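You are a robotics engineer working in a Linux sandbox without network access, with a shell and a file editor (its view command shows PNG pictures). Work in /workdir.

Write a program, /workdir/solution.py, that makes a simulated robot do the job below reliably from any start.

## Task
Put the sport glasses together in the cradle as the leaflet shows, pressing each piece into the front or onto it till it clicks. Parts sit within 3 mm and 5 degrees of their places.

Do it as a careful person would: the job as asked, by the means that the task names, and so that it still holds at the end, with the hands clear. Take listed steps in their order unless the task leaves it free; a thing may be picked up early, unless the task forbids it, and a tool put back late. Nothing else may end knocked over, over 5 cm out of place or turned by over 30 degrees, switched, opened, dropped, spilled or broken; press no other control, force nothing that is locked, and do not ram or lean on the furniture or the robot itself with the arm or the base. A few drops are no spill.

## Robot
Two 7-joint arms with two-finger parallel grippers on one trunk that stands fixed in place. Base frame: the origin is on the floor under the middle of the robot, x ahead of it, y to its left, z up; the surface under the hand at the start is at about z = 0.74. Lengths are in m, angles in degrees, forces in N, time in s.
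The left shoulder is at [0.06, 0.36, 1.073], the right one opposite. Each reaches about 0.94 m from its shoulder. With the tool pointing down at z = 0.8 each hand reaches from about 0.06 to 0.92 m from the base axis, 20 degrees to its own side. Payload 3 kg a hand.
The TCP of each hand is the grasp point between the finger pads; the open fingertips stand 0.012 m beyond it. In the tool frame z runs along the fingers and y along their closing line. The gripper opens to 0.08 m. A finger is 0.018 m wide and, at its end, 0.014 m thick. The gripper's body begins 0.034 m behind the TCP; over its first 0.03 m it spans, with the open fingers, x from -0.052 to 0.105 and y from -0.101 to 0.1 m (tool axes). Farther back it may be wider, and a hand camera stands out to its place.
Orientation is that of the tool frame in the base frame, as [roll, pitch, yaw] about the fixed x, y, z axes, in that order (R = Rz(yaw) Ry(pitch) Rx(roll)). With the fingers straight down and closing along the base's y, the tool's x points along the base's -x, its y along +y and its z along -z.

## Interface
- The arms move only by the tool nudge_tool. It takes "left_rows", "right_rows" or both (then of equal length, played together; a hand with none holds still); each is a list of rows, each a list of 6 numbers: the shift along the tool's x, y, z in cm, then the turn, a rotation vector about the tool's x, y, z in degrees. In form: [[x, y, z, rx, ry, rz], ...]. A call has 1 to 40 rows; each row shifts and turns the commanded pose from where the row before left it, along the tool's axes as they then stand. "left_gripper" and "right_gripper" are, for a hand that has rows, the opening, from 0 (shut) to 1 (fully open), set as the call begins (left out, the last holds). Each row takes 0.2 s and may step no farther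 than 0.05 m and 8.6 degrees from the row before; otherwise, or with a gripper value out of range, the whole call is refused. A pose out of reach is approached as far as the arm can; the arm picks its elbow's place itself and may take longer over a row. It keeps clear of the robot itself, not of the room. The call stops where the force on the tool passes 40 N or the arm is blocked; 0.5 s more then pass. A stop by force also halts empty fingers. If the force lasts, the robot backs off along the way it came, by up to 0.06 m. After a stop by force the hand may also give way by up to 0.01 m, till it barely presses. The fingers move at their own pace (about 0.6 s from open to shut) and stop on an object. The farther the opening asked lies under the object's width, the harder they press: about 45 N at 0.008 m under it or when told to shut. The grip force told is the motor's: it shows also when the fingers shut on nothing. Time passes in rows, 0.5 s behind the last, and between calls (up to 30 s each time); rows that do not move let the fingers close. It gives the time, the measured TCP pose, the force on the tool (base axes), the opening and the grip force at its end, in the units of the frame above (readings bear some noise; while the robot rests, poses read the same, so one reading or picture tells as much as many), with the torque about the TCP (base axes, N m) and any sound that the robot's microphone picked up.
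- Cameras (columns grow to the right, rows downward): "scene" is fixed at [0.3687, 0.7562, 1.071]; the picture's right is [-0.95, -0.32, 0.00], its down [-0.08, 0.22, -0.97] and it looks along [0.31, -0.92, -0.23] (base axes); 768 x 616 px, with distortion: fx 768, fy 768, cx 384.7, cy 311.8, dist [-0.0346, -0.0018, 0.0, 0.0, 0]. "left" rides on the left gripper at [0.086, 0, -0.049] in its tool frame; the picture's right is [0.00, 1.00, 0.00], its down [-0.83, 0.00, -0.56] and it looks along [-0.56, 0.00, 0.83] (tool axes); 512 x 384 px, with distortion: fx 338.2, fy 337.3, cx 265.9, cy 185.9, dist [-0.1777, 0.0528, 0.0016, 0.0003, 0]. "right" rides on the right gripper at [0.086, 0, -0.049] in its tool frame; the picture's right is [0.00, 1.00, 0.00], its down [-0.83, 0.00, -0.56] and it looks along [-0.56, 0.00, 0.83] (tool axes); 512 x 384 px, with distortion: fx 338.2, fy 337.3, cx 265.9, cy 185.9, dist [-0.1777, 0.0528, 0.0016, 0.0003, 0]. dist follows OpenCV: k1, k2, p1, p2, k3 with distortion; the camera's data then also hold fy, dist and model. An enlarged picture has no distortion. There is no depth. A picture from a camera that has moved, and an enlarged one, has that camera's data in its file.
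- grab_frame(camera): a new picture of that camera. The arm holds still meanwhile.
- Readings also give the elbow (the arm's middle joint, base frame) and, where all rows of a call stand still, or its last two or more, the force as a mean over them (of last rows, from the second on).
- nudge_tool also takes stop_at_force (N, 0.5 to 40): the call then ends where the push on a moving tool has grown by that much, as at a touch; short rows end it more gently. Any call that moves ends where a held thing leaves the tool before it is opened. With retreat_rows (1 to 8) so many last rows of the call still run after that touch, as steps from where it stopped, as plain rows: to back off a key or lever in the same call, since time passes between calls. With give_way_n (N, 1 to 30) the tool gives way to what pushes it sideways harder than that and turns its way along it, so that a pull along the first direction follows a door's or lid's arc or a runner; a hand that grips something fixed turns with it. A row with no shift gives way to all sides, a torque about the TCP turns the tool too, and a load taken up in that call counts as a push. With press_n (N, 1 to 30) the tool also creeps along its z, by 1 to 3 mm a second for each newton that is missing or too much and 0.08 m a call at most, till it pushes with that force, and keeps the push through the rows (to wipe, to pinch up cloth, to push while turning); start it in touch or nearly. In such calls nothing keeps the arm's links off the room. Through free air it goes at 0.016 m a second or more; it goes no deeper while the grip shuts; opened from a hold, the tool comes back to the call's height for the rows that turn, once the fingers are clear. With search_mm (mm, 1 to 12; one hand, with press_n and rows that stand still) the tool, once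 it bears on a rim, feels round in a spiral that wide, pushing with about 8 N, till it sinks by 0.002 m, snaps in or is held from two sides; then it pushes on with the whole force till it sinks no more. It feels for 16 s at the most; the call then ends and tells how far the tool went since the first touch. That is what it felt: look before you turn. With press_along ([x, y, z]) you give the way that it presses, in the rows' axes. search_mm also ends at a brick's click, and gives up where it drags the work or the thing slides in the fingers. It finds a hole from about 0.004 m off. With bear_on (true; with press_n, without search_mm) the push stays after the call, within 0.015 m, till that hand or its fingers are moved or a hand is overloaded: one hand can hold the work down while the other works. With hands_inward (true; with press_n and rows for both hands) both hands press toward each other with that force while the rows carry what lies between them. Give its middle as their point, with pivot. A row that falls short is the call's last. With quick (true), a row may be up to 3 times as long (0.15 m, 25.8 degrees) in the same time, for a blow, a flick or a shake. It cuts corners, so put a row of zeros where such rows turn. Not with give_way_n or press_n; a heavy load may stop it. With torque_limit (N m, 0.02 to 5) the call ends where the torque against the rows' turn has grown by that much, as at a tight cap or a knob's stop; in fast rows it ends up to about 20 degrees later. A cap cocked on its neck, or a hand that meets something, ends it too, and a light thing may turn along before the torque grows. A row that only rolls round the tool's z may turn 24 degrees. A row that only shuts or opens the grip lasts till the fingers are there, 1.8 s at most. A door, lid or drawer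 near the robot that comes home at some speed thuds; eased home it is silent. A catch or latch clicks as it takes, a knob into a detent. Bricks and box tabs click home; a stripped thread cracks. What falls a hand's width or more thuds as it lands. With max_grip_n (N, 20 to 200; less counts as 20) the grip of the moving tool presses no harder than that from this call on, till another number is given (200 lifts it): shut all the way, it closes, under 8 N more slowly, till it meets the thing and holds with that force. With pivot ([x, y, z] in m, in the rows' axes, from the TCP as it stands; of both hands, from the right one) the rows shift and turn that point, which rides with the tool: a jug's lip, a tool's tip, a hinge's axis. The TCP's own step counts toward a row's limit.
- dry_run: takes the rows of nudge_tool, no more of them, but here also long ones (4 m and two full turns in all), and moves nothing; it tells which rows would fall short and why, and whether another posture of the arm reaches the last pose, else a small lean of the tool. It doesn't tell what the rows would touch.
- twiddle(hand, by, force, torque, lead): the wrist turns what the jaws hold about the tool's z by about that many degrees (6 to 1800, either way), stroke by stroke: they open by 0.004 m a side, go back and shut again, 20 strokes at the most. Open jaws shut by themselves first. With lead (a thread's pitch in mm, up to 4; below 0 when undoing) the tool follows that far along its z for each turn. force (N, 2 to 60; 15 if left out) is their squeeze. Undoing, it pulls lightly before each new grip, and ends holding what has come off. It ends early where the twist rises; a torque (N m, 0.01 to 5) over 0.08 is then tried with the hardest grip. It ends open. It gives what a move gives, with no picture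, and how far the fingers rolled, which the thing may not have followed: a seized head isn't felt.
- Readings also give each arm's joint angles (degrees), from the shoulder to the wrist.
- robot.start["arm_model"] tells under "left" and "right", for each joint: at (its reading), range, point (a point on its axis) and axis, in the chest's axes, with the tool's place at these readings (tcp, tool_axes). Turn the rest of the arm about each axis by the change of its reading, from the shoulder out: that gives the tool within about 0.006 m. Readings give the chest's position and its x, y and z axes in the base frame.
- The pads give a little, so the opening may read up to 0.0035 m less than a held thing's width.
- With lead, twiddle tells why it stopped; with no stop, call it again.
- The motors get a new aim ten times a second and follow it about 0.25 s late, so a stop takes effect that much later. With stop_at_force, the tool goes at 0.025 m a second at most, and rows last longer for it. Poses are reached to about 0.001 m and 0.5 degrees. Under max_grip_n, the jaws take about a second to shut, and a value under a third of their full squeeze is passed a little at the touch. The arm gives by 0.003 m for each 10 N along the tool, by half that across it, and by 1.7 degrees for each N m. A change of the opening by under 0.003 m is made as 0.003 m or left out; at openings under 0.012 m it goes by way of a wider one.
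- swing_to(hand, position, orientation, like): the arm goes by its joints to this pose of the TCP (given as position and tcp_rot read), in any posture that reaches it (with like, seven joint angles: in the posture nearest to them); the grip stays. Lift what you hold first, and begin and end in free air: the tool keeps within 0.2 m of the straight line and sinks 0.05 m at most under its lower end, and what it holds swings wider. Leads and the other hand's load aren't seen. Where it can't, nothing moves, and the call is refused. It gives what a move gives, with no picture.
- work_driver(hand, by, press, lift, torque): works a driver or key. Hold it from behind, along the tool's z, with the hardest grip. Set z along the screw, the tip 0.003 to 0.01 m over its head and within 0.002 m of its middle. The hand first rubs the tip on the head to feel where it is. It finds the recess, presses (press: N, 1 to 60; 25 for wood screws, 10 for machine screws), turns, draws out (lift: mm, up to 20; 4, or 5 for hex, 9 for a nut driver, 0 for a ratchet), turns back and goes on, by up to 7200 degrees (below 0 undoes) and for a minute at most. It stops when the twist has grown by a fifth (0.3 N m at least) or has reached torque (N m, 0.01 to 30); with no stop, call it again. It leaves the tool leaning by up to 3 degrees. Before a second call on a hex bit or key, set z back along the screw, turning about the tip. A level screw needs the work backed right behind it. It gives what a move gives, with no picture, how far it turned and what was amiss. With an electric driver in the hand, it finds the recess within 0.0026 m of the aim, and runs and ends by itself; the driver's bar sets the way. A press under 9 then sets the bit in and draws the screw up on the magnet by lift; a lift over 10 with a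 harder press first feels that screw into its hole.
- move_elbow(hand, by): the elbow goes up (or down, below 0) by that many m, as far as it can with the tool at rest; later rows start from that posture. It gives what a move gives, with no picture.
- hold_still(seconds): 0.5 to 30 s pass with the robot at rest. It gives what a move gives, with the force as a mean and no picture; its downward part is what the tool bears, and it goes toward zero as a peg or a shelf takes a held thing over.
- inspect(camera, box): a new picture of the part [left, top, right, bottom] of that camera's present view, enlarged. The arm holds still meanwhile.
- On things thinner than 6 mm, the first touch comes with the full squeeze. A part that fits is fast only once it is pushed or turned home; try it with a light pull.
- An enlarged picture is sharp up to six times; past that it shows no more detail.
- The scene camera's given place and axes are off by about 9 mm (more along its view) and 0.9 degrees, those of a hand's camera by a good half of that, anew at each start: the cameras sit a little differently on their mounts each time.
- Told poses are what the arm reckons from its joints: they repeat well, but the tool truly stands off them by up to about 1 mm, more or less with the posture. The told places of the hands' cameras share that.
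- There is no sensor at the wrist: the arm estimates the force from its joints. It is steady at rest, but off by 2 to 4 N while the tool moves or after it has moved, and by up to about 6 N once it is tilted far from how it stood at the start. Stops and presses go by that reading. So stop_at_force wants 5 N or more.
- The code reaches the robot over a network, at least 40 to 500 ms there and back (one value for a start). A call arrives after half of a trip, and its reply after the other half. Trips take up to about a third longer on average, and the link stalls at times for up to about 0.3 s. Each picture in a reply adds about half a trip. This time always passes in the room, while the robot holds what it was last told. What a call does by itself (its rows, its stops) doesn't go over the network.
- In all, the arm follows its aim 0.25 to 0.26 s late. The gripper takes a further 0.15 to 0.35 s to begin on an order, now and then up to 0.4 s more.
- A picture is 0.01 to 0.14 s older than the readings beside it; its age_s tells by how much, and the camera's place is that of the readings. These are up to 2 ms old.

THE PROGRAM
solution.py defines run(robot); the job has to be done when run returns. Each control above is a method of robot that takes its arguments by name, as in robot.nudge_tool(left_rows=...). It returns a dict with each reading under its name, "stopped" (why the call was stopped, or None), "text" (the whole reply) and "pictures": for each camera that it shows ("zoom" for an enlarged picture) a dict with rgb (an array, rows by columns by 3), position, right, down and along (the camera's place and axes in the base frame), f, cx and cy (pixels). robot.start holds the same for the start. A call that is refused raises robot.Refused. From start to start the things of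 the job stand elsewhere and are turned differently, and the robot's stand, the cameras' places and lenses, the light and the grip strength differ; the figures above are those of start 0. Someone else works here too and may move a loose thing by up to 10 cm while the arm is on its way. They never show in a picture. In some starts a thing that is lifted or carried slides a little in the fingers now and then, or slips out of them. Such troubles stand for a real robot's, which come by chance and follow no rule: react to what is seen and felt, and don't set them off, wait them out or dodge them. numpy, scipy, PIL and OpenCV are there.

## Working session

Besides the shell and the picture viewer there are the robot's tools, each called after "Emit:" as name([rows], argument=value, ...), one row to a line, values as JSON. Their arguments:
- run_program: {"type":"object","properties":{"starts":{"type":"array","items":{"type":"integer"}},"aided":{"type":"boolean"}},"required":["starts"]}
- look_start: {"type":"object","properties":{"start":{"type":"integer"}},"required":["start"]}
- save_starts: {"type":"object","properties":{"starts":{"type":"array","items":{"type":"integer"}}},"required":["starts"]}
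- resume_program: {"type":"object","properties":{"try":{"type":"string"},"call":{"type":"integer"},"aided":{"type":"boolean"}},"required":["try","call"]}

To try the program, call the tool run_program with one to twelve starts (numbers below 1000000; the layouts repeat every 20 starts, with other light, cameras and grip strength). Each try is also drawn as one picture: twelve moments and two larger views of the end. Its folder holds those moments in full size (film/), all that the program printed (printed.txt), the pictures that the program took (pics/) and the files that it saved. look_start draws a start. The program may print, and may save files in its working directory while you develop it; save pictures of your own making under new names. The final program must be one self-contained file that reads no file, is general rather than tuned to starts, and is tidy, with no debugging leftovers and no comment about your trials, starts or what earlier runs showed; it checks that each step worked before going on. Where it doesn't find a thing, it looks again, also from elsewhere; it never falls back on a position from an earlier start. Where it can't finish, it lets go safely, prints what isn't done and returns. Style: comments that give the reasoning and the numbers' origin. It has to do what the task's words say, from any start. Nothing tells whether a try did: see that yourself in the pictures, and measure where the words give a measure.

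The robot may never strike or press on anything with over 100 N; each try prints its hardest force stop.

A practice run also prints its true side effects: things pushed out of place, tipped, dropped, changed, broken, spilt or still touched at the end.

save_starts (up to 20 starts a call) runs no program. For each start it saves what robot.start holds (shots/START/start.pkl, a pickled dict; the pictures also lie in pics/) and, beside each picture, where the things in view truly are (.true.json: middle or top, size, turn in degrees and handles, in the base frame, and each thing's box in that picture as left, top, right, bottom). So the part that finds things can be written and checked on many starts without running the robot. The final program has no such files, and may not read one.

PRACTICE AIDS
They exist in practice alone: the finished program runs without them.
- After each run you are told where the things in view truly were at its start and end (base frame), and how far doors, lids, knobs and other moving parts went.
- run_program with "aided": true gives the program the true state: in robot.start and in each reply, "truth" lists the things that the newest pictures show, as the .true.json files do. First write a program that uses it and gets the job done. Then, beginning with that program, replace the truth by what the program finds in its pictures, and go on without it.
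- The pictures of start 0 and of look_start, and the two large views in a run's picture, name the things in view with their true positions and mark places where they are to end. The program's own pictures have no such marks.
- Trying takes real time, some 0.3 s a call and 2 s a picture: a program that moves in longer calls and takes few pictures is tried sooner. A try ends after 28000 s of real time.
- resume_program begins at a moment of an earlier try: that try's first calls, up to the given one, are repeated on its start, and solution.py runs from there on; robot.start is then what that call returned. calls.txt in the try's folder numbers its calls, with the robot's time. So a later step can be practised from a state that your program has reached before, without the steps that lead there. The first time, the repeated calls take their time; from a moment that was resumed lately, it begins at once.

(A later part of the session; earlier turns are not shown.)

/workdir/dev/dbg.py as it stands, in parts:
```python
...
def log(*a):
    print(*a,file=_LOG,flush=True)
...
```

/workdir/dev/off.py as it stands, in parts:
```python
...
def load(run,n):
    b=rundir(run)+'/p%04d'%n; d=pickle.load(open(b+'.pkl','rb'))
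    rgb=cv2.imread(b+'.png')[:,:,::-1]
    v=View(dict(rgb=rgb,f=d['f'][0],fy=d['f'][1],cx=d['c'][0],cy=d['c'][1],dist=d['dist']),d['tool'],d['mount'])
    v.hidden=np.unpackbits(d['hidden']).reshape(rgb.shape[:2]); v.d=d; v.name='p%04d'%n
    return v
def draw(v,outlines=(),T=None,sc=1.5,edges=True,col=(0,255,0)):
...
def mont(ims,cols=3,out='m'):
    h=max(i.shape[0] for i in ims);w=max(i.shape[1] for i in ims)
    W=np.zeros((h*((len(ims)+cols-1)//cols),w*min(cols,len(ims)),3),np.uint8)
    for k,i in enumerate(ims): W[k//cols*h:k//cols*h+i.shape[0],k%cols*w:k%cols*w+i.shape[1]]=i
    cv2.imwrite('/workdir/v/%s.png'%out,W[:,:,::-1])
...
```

```bash
cd /workdir/dev; cat core.py room.py
```

```text
import itertools

import cv2
import numpy as np
from scipy.optimize import least_squares
from scipy.spatial.transform import Rotation


# ---------------------------------------------------------------- geometry
# Lengths are in mm and angles in degrees; a pose is a 4 x 4 matrix.

def shift(x=0.0, y=0.0, z=0.0):
    T = np.eye(4)
    T[:3, 3] = x, y, z
    return T


def turn(x=0.0, y=0.0, z=0.0):
    """The turn by a rotation vector."""
    T = np.eye(4)
    T[:3, :3] = cv2.Rodrigues(np.radians([float(x), float(y), float(z)]))[0]
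    return T


def pose_of(position, axes):
    T = shift(*position)
    T[:3, :3] = axes[:3, :3]
    return T


def small(six):
    """A pose from three shifts and three turns."""
    return pose_of(six[:3], turn(*six[3:6]))


def inv(T):
    return pose_of(-T[:3, :3].T @ T[:3, 3], T[:3, :3].T)


def apply(T, points):
    return np.asarray(points, float) @ T[:3, :3].T + T[:3, 3]


def rotvec(T):
    return Rotation.from_matrix(T[:3, :3]).as_rotvec(degrees=True)


def gap(A, B):
    """How far two poses are apart: (mm, degrees)."""
    D = inv(A) @ B
    return np.linalg.norm(D[:3, 3]), np.linalg.norm(rotvec(D))


def raised(T, height):
    return shift(z=height) @ T


def unit(vectors):
    return vectors / (np.linalg.norm(vectors, axis=-1, keepdims=True) + 1e-12)


def heading(direction):
    return np.degrees(np.arctan2(direction[1], direction[0]))


def rectangle(x0, x1, y0, y1, z):
    return np.array([[x0, y0, z], [x1, y0, z], [x1, y1, z], [x0, y1, z]], float)


def block(x0, x1, y0, y1, z0, z1):
    return np.vstack([rectangle(x0, x1, y0, y1, z0), rectangle(x0, x1, y0, y1, z1)])


def rounded_block(size, radius):
    """Corners of a block round its middle, with the edges along z rounded."""
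    a, b, c = np.array(size) / 2
    arc = np.radians(np.linspace(0, 90, 7))
    quarter = np.c_[a - radius + radius * np.cos(arc), b - radius + radius * np.sin(arc), c + 0 * arc]
    return np.vstack([quarter * signs for signs in itertools.product((1, -1), repeat=3)])


# ---------------------------------------------------------------- pictures

class View:
    """A picture, with the pose of the tool that took it and the camera's mount on that tool."""

    def __init__(self, picture, tool, mount):
        self.rgb = picture["rgb"].astype(np.float32)
        self.tool = tool
        self.pose = tool @ mount
        self.focus = np.array([picture["f"], picture.get("fy", picture["f"])], float)
        self.centre = np.array([picture["cx"], picture["cy"]], float)
        self.dist = picture.get("dist")
        self.hidden = np.zeros(self.rgb.shape[:2], np.uint8)
        self.maps = {}

    def project(self, points, pose=None):
        p = apply(inv(self.pose if pose is None else pose), points)
        xy = p[..., :2] / np.maximum(p[..., 2:], 1.0)
        if self.dist is not None:
            k1, k2, p1, p2, k3 = self.dist
            x, y = xy[..., 0], xy[..., 1]
            r2 = x * x + y * y
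            radial = 1 + r2 * (k1 + r2 * (k2 + r2 * k3))
            xy = np.stack([x * radial + 2 * p1 * x * y + p2 * (r2 + 2 * x * x),
                           y * radial + p1 * (r2 + 2 * y * y) + 2 * p2 * x * y], -1)
        return xy * self.focus + self.centre

    def scale(self, point):
        """Pixels to the mm at a point."""
        return self.focus[0] / apply(inv(self.pose), point)[2]

    def map(self, feature):
        if feature not in self.maps:
            self.maps[feature] = feature(cv2.GaussianBlur(self.rgb, (0, 0), 0.8)).astype(np.float32)
        return self.maps[feature]

    def hide(self, corners, margin=4):
        """Rule out what lies behind a convex body, such as a finger."""
        hull = cv2.convexHull(np.clip(self.project(corners), -2e4, 2e4).astype(np.int32))
        cv2.fillConvexPoly(self.hidden, hull, 1)
        cv2.polylines(self.hidden, [hull], True, 1, 2 * int(margin) + 1)

    def shows(self, pixels):
        return sample(self.hidden, pixels, outside=1) == 0


def sample(image, pixels, outside=0):
    flat = np.clip(pixels, -2e4, 2e4).astype(np.float32).reshape(len(pixels), -1, 2)
    values = cv2.remap(image, flat, None, cv2.INTER_LINEAR, borderValue=outside)
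    return values.reshape(pixels.shape[:-1] + image.shape[2:])


def silhouette(view, T, corners):
    """The loop of a convex body's corners that forms its outline in a view."""
    pixels = view.project(apply(T, corners)).astype(np.float32)
    return corners[cv2.convexHull(pixels, returnPoints=False).ravel()]


def find_edges(view, T, loop, feature, reach, least):
    """Look across a closed loop of the model, up to `reach` pixels either way, for where the
    feature falls outward most steeply. Gives the loop's points, their outward normals in the
    picture, the pixels found and whether the fall there is at least `least`."""
    ends = np.vstack([loop, loop[:1]])
    pixels = view.project(apply(T, ends))
    steps = np.diff(pixels, axis=0)
    length = np.linalg.norm(steps, axis=1) + 1e-9
    start = np.r_[0, np.cumsum(length)]
    at = np.linspace(0, start[-1], int(np.clip(start[-1] / 4, 8, 500)), endpoint=False) + 1e-6
    side = np.searchsorted(start, at) - 1
    points = ends[side] + (ends[side + 1] - ends[side]) * ((at - start[side]) / length[side])[:, None]
    along = steps[side] / length[side, None]
    clockwise = np.sign(np.sum(pixels[:-1, 0] * pixels[1:, 1] - pixels[1:, 0] * pixels[:-1, 1]))
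    normals = clockwise * np.c_[along[:, 1], -along[:, 0]]
    middle = view.project(apply(T, points))

    offsets = np.arange(-np.ceil(reach) - 2, np.ceil(reach) + 2.1, 0.5)
    line = middle[:, None] + normals[:, None] * offsets[:, None]
    profile = np.mean([sample(view.map(feature), line + along[:, None] * k) for k in (-1.5, 0, 1.5)], 0)
    shown = view.shows(line)
    fall = np.where(shown[:, :-6] & shown[:, 6:], profile[:, :-6] - profile[:, 6:], 0)
    offsets = offsets[3:-3]
    best = 1 + np.argmax((fall * (1 - 0.4 * (offsets / offsets[-1]) ** 2))[:, 1:-1], axis=1)
    rows = np.arange(len(best))
    before, peak, after = fall[rows, best - 1], fall[rows, best], fall[rows, best + 1]
    fine = np.clip(0.5 * (after - before) / np.maximum(2 * peak - before - after, 1e-6), -1, 1)
    found = middle + normals * (offsets[best] + 0.5 * fine)[:, None]
    keep = shown[:, len(offsets) // 2 - 3:len(offsets) // 2 + 10].all(1)
    return points[keep], normals[keep], found[keep], peak[keep] >= least


class Outline:
    """The outline of a model made of convex solids, each given by its corners. The feature is
    higher inside it than outside, by at least `least`."""

    def __init__(self, solids, feature, least, weight=1.0, only=None):
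        self.solids, self.feature, self.least, self.weight, self.only = solids, feature, least, weight, only

    def mask(self, view, T):
        mask = np.zeros_like(view.hidden)
        for solid in self.solids:
            pixels = np.clip(view.project(apply(T, silhouette(view, T, solid))), -2e4, 2e4)
            cv2.fillConvexPoly(mask, np.round(pixels * 16).astype(np.int32), 1, shift=4)
        return mask

    def edges(self, view, T, reach):
        found = [find_edges(view, T, silhouette(view, T, solid), self.feature, reach, self.least)
                 for solid in self.solids]
        points, normals, pixels, strong = (np.concatenate(column) for column in zip(*found))
        keep = self.only(points) if self.only else np.ones(len(points), bool)
        if len(self.solids) > 1 and len(points):
            keep &= sample(self.mask(view, T), view.project(apply(T, points)) + 2.5 * normals) == 0
        return points[keep], normals[keep], pixels[keep], strong[keep]


def fit(views, outlines, T, spread, reach, mount=None, mount_spread=None, axes=np.eye(4)):
    """Move a model till its outlines lie on the edges in the views. `spread` tells how far off
    the pose may be along and about the axes, `reach` how many mm to look for the edges at
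    first. With `mount`, the camera's mount is fitted as well. Gives the pose, the share of the
    outline that lies on an edge, and the mount."""
    spreads = np.array(list(spread) + list(mount_spread if mount is not None else []), float)
    x = np.zeros(len(spreads))
    pivot = pose_of(T[:3, 3], axes)
    rest = inv(pivot) @ T

    def unpack(x):
        x = x * spreads
        return pivot @ small(x[:6]) @ rest, None if mount is None else mount @ small(x[6:])

    def misses(x, seen):
        pose, new_mount = unpack(x)
        return [np.sum((view.project(apply(pose, points), None if mount is None else view.tool @ new_mount)
                        - pixels) * normals, axis=1) for view, _, points, normals, pixels, _ in seen]

    reach_px = max(reach * max(view.scale(T[:3, 3]) for view in views), 3.0)
    share = 0.0
    for radius in list(np.geomspace(reach_px, 3.0, 6)) + [3.0]:
        pose, new_mount = unpack(x)
        for view in views if mount is not None else []:
            view.pose = view.tool @ new_mount
        seen = [(view, outline.weight, *outline.edges(view, pose, radius)) for view in views for outline in outlines]
        seen = [s for s in seen if len(s[2])]
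        if sum(s[5].sum() for s in seen) < 10:
            return T, 0.0, mount
        weights = np.concatenate([s[1] * s[5] for s in seen])
        for width in (radius / 2, radius / 4, radius / 6):
            miss = np.concatenate(misses(x, seen))
            slope = np.column_stack([(np.concatenate(misses(x + 1e-3 * e, seen)) - miss) * 1e3
                                     for e in np.eye(len(x))])
            # Cauchy weights drop stray edges; neighbouring samples err alike, so each counts a tenth.
            w = weights / (1 + (miss / width) ** 2) ** 2 * 0.1 / width ** 2
            x = x - np.linalg.solve(slope.T @ (slope * w[:, None]) + np.eye(len(x)), slope.T @ (w * miss) + x)
        on_edge = (np.abs(np.concatenate(misses(x, seen))) < 1.5) & (weights > 0)
        share = on_edge.mean()
    pose, new_mount = unpack(x)
    return pose, share, new_mount


# Features: all but the last two are ratios, so they bear shadows and any exposure.

def coolness(c):
    """Low on wood, yellow and red; about zero on grey, black and white; high on blue."""
    return (c[..., 2] - c[..., 0]) / (c.sum(-1) + 20)


def redness(c):
    return (c[..., 0] - 1.6 * c[..., 1] + 0.6 * c[..., 2]) / (c.sum(-1) + 20)


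def not_red(c):
    return -redness(c)


def yellowness(c):
    return (np.minimum(c[..., 0], c[..., 1]) - c[..., 2]) / (c.sum(-1) + 20)


def brightness(c):
    return np.sqrt(c.mean(-1) / 255)


def darkness(c):
    return -np.log(c.max(-1) + 25)


# ---------------------------------------------------------------- keeping clear
# Things and hands are stacks of boxes. A box is the matrix that maps the cube -1..1 onto it.

def box(x0, x1, y0, y1, z0, z1):
    half = np.abs([x1 - x0, y1 - y0, z1 - z0]) / 2
    return shift((x0 + x1) / 2, (y0 + y1) / 2, (z0 + z1) / 2) @ np.diag([*half, 1.0])


def mirrored(boxes, axis=0):
    flip = np.eye(4)
    flip[axis, axis] = -1
    return [*boxes, *(flip @ np.array(boxes))]


def clearance(mine, others, shifts=np.zeros((1, 3)), enough=10.0):
    """The least gap between two stacks of boxes, for each of some shifts of the first.
    Two boxes are apart if they are so along a normal of a face or of two edges."""
    A, B = np.asarray(mine), np.asarray(others)
    normals = unit(B[:, :3, :3].swapaxes(1, 2))
    rough = (np.abs(np.einsum("bki,abi->abk", normals, A[:, None, :3, 3] - B[None, :, :3, 3]))
             - np.abs(normals[None] @ A[:, None, :3, :3]).sum(-1) - np.linalg.norm(B[:, :3, :3], axis=1))
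    a, b = np.nonzero(rough.max(-1) < enough + np.linalg.norm(shifts, axis=1).max())
    if not len(a):
        return np.full(len(shifts), enough)
    A, B, theirs = A[a], B[b], normals[b]
    own = unit(A[:, :3, :3].swapaxes(1, 2))
    crossed = np.cross(own[:, :, None], theirs[:, None]).reshape(-1, 9, 3) + 1e-6 * theirs[:, :1]
    normals = np.concatenate([own, theirs, unit(crossed)], axis=1)
    extent = np.abs(normals @ A[:, :3, :3]).sum(-1) + np.abs(normals @ B[:, :3, :3]).sum(-1)
    apart = np.abs(normals @ ((A[:, :3, 3] - B[:, :3, 3])[:, :, None] + shifts.T)) - extent[:, :, None]
    return np.minimum(apart.max(1).min(0), enough)


# The hand in tool axes, as measured by touch and in pictures, with 3 mm of air added: its body in two
# steps, the box behind it, the camera in two steps, the camera's rod and the flange.
HAND = [box(-26, 26, -105, 105, -55, -31), box(-35, 35, -105, 105, -103, -52), box(-55.5, -20, -24, 24, -80, -44),
        box(69, 101, -18, 18, -85, -47.5), box(90, 111, -18, 18, -88, -56), box(20, 80, -10, 10, -112, -60),
        box(-58, 58, -58, 58, -170, -100)]


def fingers(opening):
    inner = opening / 2
    return mirrored([box(-FINGER, FINGER, inner, inner + 15.5, -6, TIP),
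                     box(-12, 12, inner + 7, inner + 29, -36, -6)], axis=1)
```

```bash
cd /workdir/dev; cat arm.py kit.py parts.py
```

```text
# ---------------------------------------------------------------- the arms

class Trouble(Exception):
    """A step did not work."""


TIP = 12.2          # the fingertips beyond the TCP
FINGER = 9.0        # half a finger's width
UPRIGHT = pose_of((0, 0, 0), np.array([[0, -1, 0], [-1, 0, 0], [0, 0, -1.0]]))


def attitude(yaw=0.0, tilt=0.0, lean=0.0):
    """The tool's axes. With all zero the fingers point down and close along x, and the camera is
    on the robot's side. Tilt turns about the closing line, raising the camera."""
    return turn(z=yaw) @ UPRIGHT @ turn(x=lean) @ turn(y=tilt)


def angles_of(T):
    """Yaw, tilt and lean of a tool pose."""
    spin, lean, tilt = Rotation.from_matrix((UPRIGHT.T @ T)[:3, :3]).as_euler("ZXY", degrees=True)
    return np.array([-spin, tilt, lean])


class Arm:
    """One arm with its camera. Its poses are in the kit's frame, as this arm has measured it."""

    def __init__(self, robot, side, readings):
        self.robot, self.side, self.readings = robot, side, readings
        self.sign = 1 if side == "left" else -1
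        # Until the board is found: the stated table height, straight ahead of the robot.
        self.kit = shift(600, 0, 749) @ turn(z=-90)
        self.aim = self.pose()
        self.rests = 1
        self.opening = self.width()
        told = robot.start["pictures"][side]
        axes = Rotation.from_matrix(np.column_stack([told["right"], told["down"], told["along"]])).as_matrix()
        self.mount = inv(self.kit @ self.aim) @ pose_of(np.asarray(told["position"]) * 1000, axes)
        self.lens = dict(told)
        chest = np.array(readings["chest position"])
        self.base = 1000 * (chest + robot.start["arm_model"][side]["point"][0])

    # -- readings

    def pose(self):
        axes = Rotation.from_euler("xyz", self.readings[self.side + "_tcp_rot"], degrees=True).as_matrix()
        return inv(self.kit) @ pose_of(np.array(self.readings[self.side + "_position"]) * 1000, axes)

    def width(self):
        return self.readings[self.side + "_width"] * 1000

    def force(self):
        return self.kit[:3, :3].T @ self.readings[self.side + "_wrist_force"]

    def rebase(self, kit):
        """Take `kit`, given in the present frame, as the new frame."""
        self.kit = self.kit @ kit
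        self.aim = inv(kit) @ self.aim

    # -- reach

    def shoulder(self):
        return apply(inv(self.kit), self.base)

    def facing(self, point):
        """The yaw at which the camera is on the shoulder's side of a point."""
        return heading(np.asarray(point)[:2] - self.shoulder()[:2]) - 90

    def twist(self, T):
        """About how far the last joint is from the middle of its range (-209 to 119 degrees)."""
        return (angles_of(T)[0] - self.facing(T[:3, 3]) + 45 * self.sign + 180) % 360 - 180

    def wrist(self, T):
        """The pose of the last link: 207 mm behind the TCP, with x toward the shoulder."""
        at = apply(T, (0, 0, -207))
        side = unit(np.cross(T[:3, 2], (self.shoulder() - at) * (1, 1, 0)))
        return pose_of(at, np.column_stack([np.cross(side, T[:3, 2]), side, T[:3, 2]]))

    def strain(self, T):
        """A rough cost of a pose, infinite if it is clearly out of reach. The stretched arm has its
        wrist joint, which lies 88 mm beside the tool's axis, 719 mm from the shoulder."""
        stretch = np.linalg.norm(apply(self.wrist(T), (88, 0, 0)) - self.shoulder())
        twist = self.twist(T)
        if not 260 < stretch < 706 or abs(twist) > 150 or T[2, 2] > -0.4:
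            return np.inf
        return (max(stretch - 650, 0) / 40) ** 2 + (twist / 150) ** 4 + ((twist - 45 * self.sign) / 200) ** 2

    def boxes(self, T, opening, load=()):
        return [*(T @ np.array([*fingers(opening), *HAND, *load])), self.wrist(T) @ box(-55, 135, -70, 70, -60, 55)]

    def reaches(self, *goals):
        poses = [T for A, B in zip((self.aim,) + goals, goals) for T in self.line(A, B, 400, 45)]
        try:
            reply = self.robot.dry_run(**{self.side + "_rows": self.rows(self.aim, poses)})
        except self.robot.Refused:
            return False
        return not any("fall short" in key for key in reply)

    def line(self, A, B, step=45.0, angle=8.0):
        """Poses from A to B, turning the way round that the last joint allows."""
        ends = [np.r_[T[:3, 3], self.twist(T) + self.facing(T[:3, 3]) - 45 * self.sign, angles_of(T)[1:]]
                for T in (A, B)]
        change = ends[1] - ends[0]
        turned = np.linalg.norm(change[3:]) + 0.3 * min(abs(change[3]), abs(change[4]))
        count = int(max(np.linalg.norm(change[:3]) / step, turned / angle)) + 1
        return [pose_of(q[:3], attitude(*q[3:])) for q in np.linspace(*ends, count + 1)[1:]]

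    @staticmethod
    def rows(start, poses):
        steps = [inv(A) @ B for A, B in zip([start] + poses, poses)]
        return [[float(v) for v in np.r_[D[:3, 3] / 10, rotvec(D)]] for D in steps]

    # -- moves

    def play(self, poses, opening=None, **options):
        """Go through the poses, and keep track of the pose that the robot then aims at."""
        if opening is not None:
            self.opening = opening
            options[self.side + "_gripper"] = float(opening / 80)
        for first in range(0, len(poses), 40):
            batch = poses[first:first + 40]
            reply = self.robot.nudge_tool(**{self.side + "_rows": self.rows(self.aim, batch)}, **options)
            self.readings.update(reply)
            if reply["stopped"] or "press_n" in options:
                self.aim, self.rests = self.pose(), 0
                break
            self.aim = batch[-1]
        return reply

    def move(self, *goals, opening=None, step=45.0):
        """Go through free air by straight lines."""
        poses = [T for A, B in zip((self.aim,) + goals, goals) for T in self.line(A, B, step)]
        reply = self.play(poses, opening)
        if reply["stopped"]:
            raise Trouble("the %s arm was stopped: %s" % (self.side, reply["stopped"]))
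        # The aim itself can't be read: it is the mean of where the tool comes to rest about it.
        self.rests += 1
        miss = inv(self.aim) @ self.pose()
        self.aim = self.aim @ small(np.r_[miss[:3, 3], rotvec(miss)] / min(self.rests, 5))

    def jaws(self, opening, **options):
        return self.play([self.aim] * 2, opening, **options)

    # -- pictures

    def viewpoint(self, point, distance, yaw=0.0, tilt=0.0):
        """The tool's pose that has a point in the middle of the picture."""
        axes = attitude(yaw, tilt)
        return pose_of(np.asarray(point) - apply(axes @ self.mount, (0, 0, distance)), axes)

    def picture(self, points=None, margin=4.0):
        """A whole picture, or one enlarged round the points."""
        tool = self.pose()
        if points is None:
            picture = self.robot.grab_frame(camera=self.side)["pictures"][self.side]
        else:
            whole = View(self.lens, tool, self.mount)
            size = np.array(whole.rgb.shape[1::-1])
            pixels = whole.project(points)
            low, high = pixels.min(0), pixels.max(0)
            span = high - low + 2 * margin * whole.scale(np.mean(points, axis=0))
            half = size * np.clip(np.max(span / size), 1 / 6, 0.98) / 2     # sharp up to six times
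            middle = np.clip((low + high) / 2, half, size - half)
            box = [int(round(v)) for v in np.r_[middle - half, middle + half]]
            picture = self.robot.inspect(camera=self.side, box=box)["pictures"]["zoom"]
        view = View(picture, tool, self.mount)
        for side in (1, -1):
            inner = self.width() / 2
            view.hide(apply(tool, block(-FINGER, FINGER, inner, inner + 15, -7, TIP) * (1, side, 1)))
            view.hide(apply(tool, block(-11, 11, inner + 8, inner + 28, -36, -5) * (1, side, 1)))
        return view


# ---------------------------------------------------------------- finding the kit

BOARD = (-265, 265, -195, 145)
CRADLE = [Outline([rectangle(-94.7, 94.7, -44.7, 44.7, 11)], coolness, 0.03, weight=0.1),
          Outline([rectangle(-85, 85, -35, 39, 13)], brightness, 0.05)]


def from_above(view, x, y, z):
    """The view redrawn on the level z over the grid x by y, and where it shows anything."""
    grid = np.stack([*np.meshgrid(x, y), np.full((len(y), len(x)), float(z))], -1)
    pixels = view.project(grid)
    return sample(view.rgb, pixels), view.shows(pixels)


def find_board(view):
    """Match a colour sketch of the board (wood on blue, with the grey cradle) to a view."""
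    cell = 3.0
    grid = np.arange(-600, 600, cell)
    rgb, shown = from_above(view, grid, grid, 6)
    seen = np.clip(coolness(rgb), -0.15, 0.05)
    seen = np.where(shown, seen - seen[shown].mean(), 0).astype(np.float32)
    near = np.arange(-360, 360.1, cell)
    best = (-np.inf, None)
    for yaw in np.arange(-30, 30.1, 1.5):
        x, y = np.moveaxis(np.stack(np.meshgrid(near, near), -1) @ turn(z=yaw)[:2, :2], -1, 0)

        def inside(x0, x1, y0, y1, rim=0):
            return (x > x0 - rim) & (x < x1 + rim) & (y > y0 - rim) & (y < y1 + rim)

        cradle = (-95, 95, -45, 45)
        sketch = (1.0 * inside(*BOARD, 20) - 2.0 * inside(*BOARD) + 1.0 * inside(*BOARD, -20)
                  + 6.0 * inside(*cradle) - 3.0 * inside(*cradle, 25))
        _, score, _, at = cv2.minMaxLoc(cv2.matchTemplate(seen, sketch.astype(np.float32), cv2.TM_CCORR))
        if score > best[0]:
            best = score, shift(grid[at[0]] + 360, grid[at[1]] + 360) @ turn(z=yaw)
    return best[1]


def locate_kit(arm):
    """Find the board from high up, trying several places."""
    for x, y in ((-80, -170), (-200, -120), (60, -120), (-80, -260), (-80, -30)):
        arm.move(pose_of((x, y, 320), attitude()), opening=80)
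        view = arm.picture()
        kit, share, _ = fit([view], CRADLE[:1], find_board(view), (10, 10, 0.01, 0.01, 0.01, 3), 12)
        if share > 0.6:
            return kit
    raise Trouble("the cradle was not found")


def calibrate(arm):
    """Look at the cradle from several sides. Only the true mount of the camera makes the views agree."""
    ahead = arm.facing((0, 0))
    corners = block(-95, 95, -45, 45, 0, 13)
    views = []
    for yaw, tilt, distance in ((0, -20, 230), (45, -8, 230), (10, 12, 220), (-45, -8, 230), (-90, 0, 230),
                                (-65, -20, 260), (25, -20, 260)):
        arm.move(arm.viewpoint((0, 0, 13), distance, ahead + arm.sign * yaw, tilt), opening=80)
        views.append(arm.picture(corners, 12))
        if len(views) >= 5:
            kit, share, mount = fit(views, CRADLE[:1], np.eye(4), (15, 15, 8, 0.1, 0.1, 2), 16,
                                    arm.mount, (8, 8, 8, 1, 1, 1))
            if share > 0.6:
                kit, _, arm.mount = fit(views, CRADLE, kit, (3, 3, 3, 0.1, 0.1, 1), 2, mount, (3, 3, 3, 1, 1, 1))
                arm.rebase(kit)
                return
    raise Trouble("the %s camera could not be calibrated" % arm.side)


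# ---------------------------------------------------------------- the parts

def prism(loop, z0, z1):
    return np.vstack([np.c_[loop, np.full(len(loop), float(z))] for z in (z0, z1)])


def grown(loop, by):
    along = np.roll(loop, -1, 0) - loop
    along /= np.linalg.norm(along, axis=1)[:, None]
    along += np.roll(along, 1, 0)
    return loop + by * along[:, ::-1] * (1, -1) / np.linalg.norm(along, axis=1)[:, None]


LENS = np.array([
    (21.3, -16.2), (22.5, -13.8), (24, -8.6), (25.6, 3.5), (26, 9.4), (25.8, 13.9), (25.2, 17), (24.3, 17.9),
    (21.8, 19.1), (16, 20.05), (6, 20.5), (-4, 20.55), (-13, 20.25), (-18, 19.9), (-23, 19), (-25.2, 17.8),
    (-25.95, 15.2), (-25.7, 10), (-24.8, 4), (-23, -4.4), (-21.4, -9.5), (-19.6, -13.6), (-17.9, -15.9),
    (-15.6, -17.75), (-12.8, -19), (-8.8, -19.9), (-2.5, -20.5), (4.5, -20.55), (11, -20.2), (15.8, -19.3),
    (19.3, -18)])
HALF_FRONT = [block(-1, 70, 19, 27.45, 0, 4.45), block(60, 70, -16.8, 20, 0, 4.45),
              prism(grown(LENS, 4.05) + (37.2, -2.9), 0, 4.45),
              rounded_block((8.9, 44.2, 12.5), 1.8) + (70.55, 5.3, 6.25), block(26, 42, 22.3, 24.3, 4, 10.2)]
FRONT = Outline([solid * (side, 1, 1) for solid in HALF_FRONT for side in (1, -1)], redness, 0.05,
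                only=lambda p: (p[:, 1] > 22) | (p[:, 1] < -16) | (abs(p[:, 0]) > 71)
                | (p[:, 1] < 2) & (abs(p[:, 0]) < 30))


def section(x, y, z, thick, wide, bevel=0.8):
    return np.vstack([rectangle(-thick / 2, thick / 2, bevel - wide / 2, wide / 2 - bevel, 0),
                      rectangle(bevel - thick / 2, thick / 2 - bevel, -wide / 2, wide / 2, 0)]) + (x, y, z)


SHAFT = [section(0, 0, 8, 3.9, 11.1), section(1.35, 0, 58.6, 3.6, 10), section(-2.45, -2, 89.8, 3.6, 8.5),
         section(-6.9, -6, 108.5, 3.6, 7)]
STUB = np.vstack([section(-6.9, -6, 108, 3.5, 5.6, 0), section(-6.9, -6, 129.4, 3.5, 5.6, 0),
                  section(-6.9, -6, 130.2, 1.9, 4, 0)])
TEMPLE = [block(-1.95, 1.95, -4, 4, 0.3, 8.5), *map(np.vstack, zip(SHAFT, SHAFT[1:])), STUB]
SHIELD = [block(-1.45, 1.45, -6, 6, 0.3, 8.6),
          prism([(9, 8.2), (-12, 8.2), (-12, 19.3), (-9.7, 24), (-2.5, 37.1), (1.5, 40.1), (5, 41.2), (8, 40.7),
                 (9, 38.5)], -1.45, 1.45)[:, [2, 0, 1]]]
```

```bash
cd /workdir/dev; cat dbg.py off.py e10.py
```

```text
# ======================= development only
import pickle, sys, time, base64, zlib
_LOG=open('log.txt','w'); _N=[0]; _CALL=[0]; _T0=time.time(); _TRUTH=[None]
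np.set_printoptions(precision=2,suppress=True,linewidth=200)
def log(*a):
    print(*a,file=_LOG,flush=True)
def six(T): return np.r_[T[:3,3],rotvec(T)].round(2)
def tool6(T): return np.r_[T[:3,3],angles_of(T)].round(2)
class Spy:
    def __init__(s,r): s._r=r; s.start=r.start; s.Refused=r.Refused; _TRUTH[0]=r.start.get('truth')
    def __getattr__(s,n):
        f=getattr(s._r,n)
        def g(**k):
            _CALL[0]+=1
            r=f(**k)
            if r.get('truth'): _TRUTH[0]=r['truth']
            return r
        return g
_pic=Arm.picture
def _picture(self,*a,**k):
    v=_pic(self,*a,**k); n='p%04d'%_CALL[0]; v.name=n
    cv2.imwrite(n+'.png',v.rgb[:,:,::-1].astype(np.uint8))
    pickle.dump(dict(tool=v.tool,mount=self.mount,kit=self.kit,f=v.focus,c=v.centre,dist=v.dist,hidden=np.packbits(v.hidden),side=self.side,width=self.width(),truth=_TRUTH[0]),open(n+'.pkl','wb'))
    log('   pic',n,self.side,sys._getframe(1).f_code.co_name)
    return v
Arm.picture=_picture
_play=Arm.play
def _play2(self,poses,opening=None,**k):
    r=_play(self,poses,opening,**k)
    extra={a:b for a,b in r.items() if not a.startswith(('left','right','chest')) and a not in('text','pictures','truth','time_s') and b is not None}
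    log('   #%d t=%.0f'%(_CALL[0],r['time_s']),self.side[0],sys._getframe(1).f_code.co_name,len(poses),'to',tool6(poses[-1]),'err',(self.pose()[:3,3]-poses[-1][:3,3]).round(1),'F',self.force().round(1),'w %.1f'%self.width(),r[self.side+'_finger_force'],k or '',str(extra)[:260] if extra else '')
    return r
Arm.play=_play2
_fit=fit
def fit(views,outlines,T,*a,**k):
    r=_fit(views,outlines,T,*a,**k)
    if not globals().get('_QUIET'): log('   fit',sys._getframe(1).f_code.co_name,[getattr(v,'name','') for v in views],six(T),'->',six(r[0]),'share %.2f'%r[1])
    return r
import sys,glob,pickle,os
def _load(mods):
    for m in mods:
        f='/workdir/dev/%s.py'%m
        if os.path.exists(f): exec(compile(open(f).read(),f,'exec'),globals())
_load(open('/workdir/dev/mods').read().split())
np.set_printoptions(precision=2,suppress=True,linewidth=200)
def six(T): return np.r_[T[:3,3],rotvec(T)].round(2)
def tool6(T): return np.r_[T[:3,3],angles_of(T)].round(2)
def rundir(r): return glob.glob('/workdir/runs/%03d_*'%r)[0] if isinstance(r,int) else r
def load(run,n):
    b=rundir(run)+'/p%04d'%n; d=pickle.load(open(b+'.pkl','rb'))
    rgb=cv2.imread(b+'.png')[:,:,::-1]
    v=View(dict(rgb=rgb,f=d['f'][0],fy=d['f'][1],cx=d['c'][0],cy=d['c'][1],dist=d['dist']),d['tool'],d['mount'])
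    v.hidden=np.unpackbits(d['hidden']).reshape(rgb.shape[:2]); v.d=d; v.name='p%04d'%n
    return v
def draw(v,outlines=(),T=None,sc=1.5,edges=True,col=(0,255,0)):
    im=v.rgb.copy(); im[v.hidden>0]=im[v.hidden>0]*0.7+[40,0,40]
    im=cv2.resize(im.astype(np.uint8),None,fx=sc,fy=sc,interpolation=cv2.INTER_CUBIC)
    for o in outlines:
        p,n,f,ok=o.edges(v,T,3); q=v.project(apply(T,p))
        for a,b,k in zip(q,f,ok):
            good=k and np.linalg.norm(a-b)<1.5
            cv2.circle(im,tuple(int(round(x)) for x in (a+.5)*sc-.5),1,col if good else (255,0,255),-1)
    im=np.ascontiguousarray(im[::-1,::-1]); cv2.putText(im,v.name,(4,16),0,0.5,(255,255,0),1)
    return im
def mont(ims,cols=3,out='m'):
    h=max(i.shape[0] for i in ims);w=max(i.shape[1] for i in ims)
    W=np.zeros((h*((len(ims)+cols-1)//cols),w*min(cols,len(ims)),3),np.uint8)
    for k,i in enumerate(ims): W[k//cols*h:k//cols*h+i.shape[0],k%cols*w:k%cols*w+i.shape[1]]=i
    cv2.imwrite('/workdir/v/%s.png'%out,W[:,:,::-1])
def plane(v,T,x0,x1,y0,y1,res,grid=5,gain=1):
    """view redrawn on the xy plane of T with a mm grid"""
    x=np.arange(x0,x1,1/res);y=np.arange(y1,y0,-1/res)
    P=apply(T,np.stack([*np.meshgrid(x,y),np.zeros((len(y),len(x)))],-1))
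    im=np.clip(sample(v.rgb,v.project(P))*gain,0,255).astype(np.uint8).copy()
    for g in np.arange(np.ceil(x0/grid)*grid,x1,grid):
        c=int(round((g-x0)*res)); im[::4,min(c,len(x)-1)]=(0,255,255); cv2.putText(im,'%g'%g,(c+1,10),0,0.35,(255,255,255),1)
    for g in np.arange(np.floor(y1/grid)*grid,y0,-grid):
        c=int(round((y1-g)*res)); im[min(c,len(y)-1),::4]=(0,255,255); cv2.putText(im,'%g'%g,(1,c-1),0,0.35,(255,255,255),1)
    return im
def shape_fit(groups,make,p0,sp,reach=(12,8,5,3,3),pose_sp=(3,3,.01,.01,.01,2),view_sp=0.1):
    """groups: [(views,T)], make(p)->outlines. fits shape params p + pose per group (+small per-view shift)"""
    p0=np.array(p0,float); sp=np.ones(len(p0))*sp; n=len(p0); nv=sum(len(g[0]) for g in groups)
    S=np.r_[sp,np.concatenate([g[2] if len(g)>2 else pose_sp for g in groups]),np.ones(3*nv)*view_sp]; x=np.zeros(len(S))
    def un(x):
        y=x*S; out=[];k=n+6*len(groups)
        for i,g in enumerate(groups):
            for v in g[0]: out.append((v,shift(*y[k:k+3])@g[1]@small(y[n+6*i:n+6*i+6]))); k+=3
        return p0+y[:n],out
    def sd(poly,q):
        a=poly;b=np.roll(poly,-1,0);d=b-a;L=np.linalg.norm(d,axis=1);m=L>1e-4;a,d,L=a[m],d[m],L[m]
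        nn=np.c_[d[:,1],-d[:,0]]/L[:,None]; nn*=np.sign(((a-poly.mean(0))*nn).sum(1))[:,None]
        return ((q[:,None]-a)*nn).sum(-1).max(1)
    for r in reach:
        p,VT=un(x); O=make(p); obs=[]
        for v,T in VT:
            obs.append([(lambda e:e[2][e[3]])(o.edges(v,T,r)) for o in O])
        def res(x):
            p,VT=un(x); O=make(p); R=[]
            for (v,T),ob in zip(VT,obs):
                for o,q in zip(O,ob):
                    if len(q): R.append(np.min([sd(v.project(apply(T,silhouette(v,T,s))),q) for s in o.solids],0))
            R=np.concatenate(R); w=r/5
            return np.r_[np.sign(R)*np.sqrt(np.log1p((R/w)**2))*0.3,x]
        s=least_squares(res,x,diff_step=None,max_nfev=8,jac='2-point'); x=s.x
    p,VT=un(x); y=x*S
    return p,[g[1]@small(y[n+6*i:n+6*i+6]) for i,g in enumerate(groups)],VT
def run(robot):
    robot=Spy(robot); rd=dict(robot.start)
    L,R=Arm(robot,'left',rd),Arm(robot,'right',rd)
    P=lambda x,y,z,*a: pose_of((x,y,z),attitude(*a))
    def park(a): a.move(P(-a.sign*400,-250,450))
    def zcal(a):
        a.move(P(-40,5,80),P(-40,5,13+TIP+8),opening=0); a.play(a.line(a.aim,P(-40,5,13+TIP-5),.8),stop_at_force=5)
        dz=a.pose()[2,3]-13-TIP; log('dz',dz); a.rebase(shift(z=dz)); a.mount=shift(z=-dz)@a.mount
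        a.move(P(-40,5,200),opening=80)
    def survey(a):
        a.move(a.viewpoint((50-a.sign*40,-25,0),520,0,17))
        for u in (-180,50,280):
            for v in (-115,105): a.picture(rectangle(u-130,u+130,v-120,v+120,0))
        a.picture()
    park(R); k=locate_kit(L); L.rebase(k); calibrate(L); zcal(L); survey(L); tr=_TRUTH[0]; park(L)
    R.rebase(inv(R.kit)@L.kit); calibrate(R); zcal(R); survey(R)
    room=[box(-295,900,-225,500,-40,0),box(-95,95,-45,45,0,20),box(-250,-95,60,140,0,25),box(-255,-115,-38,5,13,16),box(140,160,85,103,0,133),box(210,230,85,103,0,133),
      box(140,145,4,26,0,44),box(225,230,4,26,0,44),shift(0,165,-9)@turn(x=-30)@box(-260,700,0,40,0,300),box(-900,-335,-60,400,0,110)]
    things=[(t['name'],apply(inv(R.kit),np.array(t['centre'])*1000)) for t in tr if t['name'] in('nose pad','brow pad','ear grip')]
    print(len(things))
    for a in (R,L):
        for name,p in things:
            if (p[0]>20)!=(a is R): continue
            dirs=[]
            for k in range(3):
                C=[]
                for yaw,tilt,d in itertools.product(range(-180,180,30),(-18,0,20),(160,230,320)):
                    T=a.viewpoint(p,d,yaw,tilt); r=unit((T@a.mount)[:3,3]-p)
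                    if all(r@q<.7 for q in dirs): C.append((a.strain(T)+d/60+abs(tilt+10)/40,len(C),T,r))
                for c,_,T,r in sorted(C):
                    if c>20: break
                    top=max(T[2,3],a.aim[2,3])
                    for h in (top,200,260):
                        way=[raised(a.aim,max(h-a.aim[2,3],0)),raised(T,max(h-T[2,3],0)),T]
                        ps=[X for A,B in zip([a.aim]+way,way) for X in a.line(A,B,20)]
                        ok=clearance(a.boxes(T,80),room)[0]>5 and clearance([b for X in ps for b in a.boxes(X,80)],room)[0]>4
                        if ok: break
                    if ok and a.reaches(*way):
                        a.move(*way); v=a.picture(p+block(-1,1,-1,1,-.3,.3)*(12 if name[0]=='n' else 24)); dirs.append(r)
                        log('PART',name[0],*p.round(1),v.name[1:]); break
                    elif ok: log('unreachable',tool6(T),c)
        a.move(raised(a.aim,max(230-a.aim[2,3],0))); park(a)
    print(time.time()-_T0)
```

```bash
cd /workdir; for s in 13 6 10 16; do echo == $s; grep -E "PART|survey|dz" runs/014_start$s/log.txt | grep -v "#" | tr '\n' ';' | sed 's/   pic //g; s/ survey//g'; echo; done; cat > /tmp/a.py <<'E'
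import sys; sys.path.insert(0,'/workdir/dev')
from off import *
r='/workdir/runs/014_start13'
L=[l.split() for l in open(r+'/log.txt') if l.startswith('PART')]
mont([draw(load(r,int(l[-1])),sc=.62) for l in L],6,'m')
S=[l.split() for l in open(r+'/log.txt') if 'pic' in l and 'survey' in l]
mont([draw(load(r,int(l[1][1:])),sc=.95) for l in S[:8]],4,'m2')
print(load(r,int(L[0][-1])).d['truth'][:3])
E
python3 /tmp/a.py
```

```text
== 13
dz 0.7135259817927597;p0018 left;p0019 left;p0020 left;p0021 left;p0022 left;p0023 left;p0024 left;dz 0.49243736078419786;p0040 right;p0041 right;p0042 right;p0043 right;p0044 right;p0045 right;p0046 right;PART b 125.7 169.5 -6.5 0049;PART b 125.7 169.5 -6.5 0052;PART b 125.7 169.5 -6.5 0055;PART b 260.3 -213.9 -6.3 0058;PART b 260.3 -213.9 -6.3 0061;PART b 260.3 -213.9 -6.3 0064;PART n -128.5 -77.4 2.3 0069;PART n -128.5 -77.4 2.3 0072;PART n -128.5 -77.4 2.3 0075;PART e -71.3 -81.3 2.4 0078;PART e -71.3 -81.3 2.4 0081;PART e -71.3 -81.3 2.4 0084;PART n -219.0 -202.4 -1.7 0087;PART n -219.0 -202.4 -1.7 0090;PART n -219.0 -202.4 -1.7 0093;PART e -12.2 107.1 2.4 0096;PART e -12.2 107.1 2.4 0099;PART e -12.2 107.1 2.4 0102;
== 6
dz 0.744829584305581;p0018 left;p0019 left;p0020 left;p0021 left;p0022 left;p0023 left;p0024 left;dz -1.6444156596954365;p0040 right;p0041 right;p0042 right;p0043 right;p0044 right;p0045 right;p0046 right;PART b 272.4 -181.0 0.9 0049;PART b 272.4 -181.0 0.9 0052;PART b 272.4 -181.0 0.9 0055;PART e 219.9 48.8 2.7 0058;PART e 219.9 48.8 2.7 0061;PART e 219.9 48.8 2.7 0064;PART b 257.7 -108.3 2.8 0067;PART b 257.7 -108.3 2.8 0070;PART b 257.7 -108.3 2.8 0073;PART e 114.8 -155.7 2.8 0076;PART e 114.8 -155.7 2.8 0079;PART e 114.8 -155.7 2.8 0082;PART n -113.6 -185.2 2.8 0087;PART n -113.6 -185.2 2.8 0090;PART n -113.6 -185.2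 2.8 0093;PART n -4.0 84.5 2.6 0096;PART n -4.0 84.5 2.6 0099;PART n -4.0 84.5 2.6 0102;
== 10
dz -0.5262914492299835;p0018 left;p0019 left;p0020 left;p0021 left;p0022 left;p0023 left;p0024 left;dz 1.140184606260778;p0040 right;p0041 right;p0042 right;p0043 right;p0044 right;p0045 right;p0046 right;PART b 325.1 55.5 -6.0 0049;PART b 325.1 55.5 -6.0 0052;PART b 325.1 55.5 -6.0 0055;PART e 295.6 -148.9 -3.7 0058;PART e 295.6 -148.9 -3.7 0061;PART e 295.6 -148.9 -3.7 0064;PART b 149.5 -167.7 3.3 0067;PART b 149.5 -167.7 3.3 0070;PART b 149.5 -167.7 3.3 0073;PART e 125.0 155.4 -0.1 0076;PART e 125.0 155.4 -0.1 0079;PART e 125.0 155.4 -0.1 0082;PART n -198.7 33.6 3.1 0087;PART n -198.7 33.6 3.1 0090;PART n -198.7 33.6 3.1 0093;PART n -105.8 -95.5 3.2 0096;PART n -105.8 -95.5 3.2 0099;PART n -105.8 -95.5 3.2 0102;
== 16
dz 0.6450970823232645;p0018 left;p0019 left;p0020 left;p0021 left;p0022 left;p0023 left;p0024 left;dz -0.22848518078439994;p0040 right;p0041 right;p0042 right;p0043 right;p0044 right;p0045 right;p0046 right;PART n 63.8 -130.4 2.8 0049;PART n 63.8 -130.4 2.8 0052;PART n 63.8 -130.4 2.8 0055;PART b 60.6 -198.8 1.8 0058;PART b 60.6 -198.8 1.8 0061;PART b 60.6 -198.8 1.8 0064;PART b 328.5 -130.8 -3.2 0067;PART b 328.5 -130.8 -3.2 0070;PART b 328.5 -130.8 -3.2 0073;PART e -82.4 -90.5 2.8 0078;PART e -82.4 -90.5 2.8 0081;PART e -82.4 -90.5 2.8 0084;PART n -183.0 -212.9 -6.3 0087;PART n -183.0 -212.9 -6.3 0090;PART n -183.0 -212.9 -6.3 0093;PART e 5.3 75.0 2.8 0096;PART e 5.3 75.0 2.8 0099;PART e 5.3 75.0 2.8 0102;
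[{'name': 'frame front', 'centre': [0.757, 0.081, 0.767], 'size': [0.15, 0.055, 0.013], 'yaw': -93.0, 'tilt': 0, 'foot_top_z': [0.761, 0.774]}, {'name': 'left mirror lens', 'centre': [0.64, 0.058, 0.764], 'size': [0.052, 0.041, 0.002], 'yaw': -93.0, 'tilt': 0, 'foot_top_z': [0.763, 0.765]}, {'name': 'nose pad', 'centre': [0.579, 0.047, 0.753], 'size': [0.007, 0.015, 0.011], 'yaw': 35.0, 'tilt': 90, 'foot_top_z': [0.749, 0.756]}]
```

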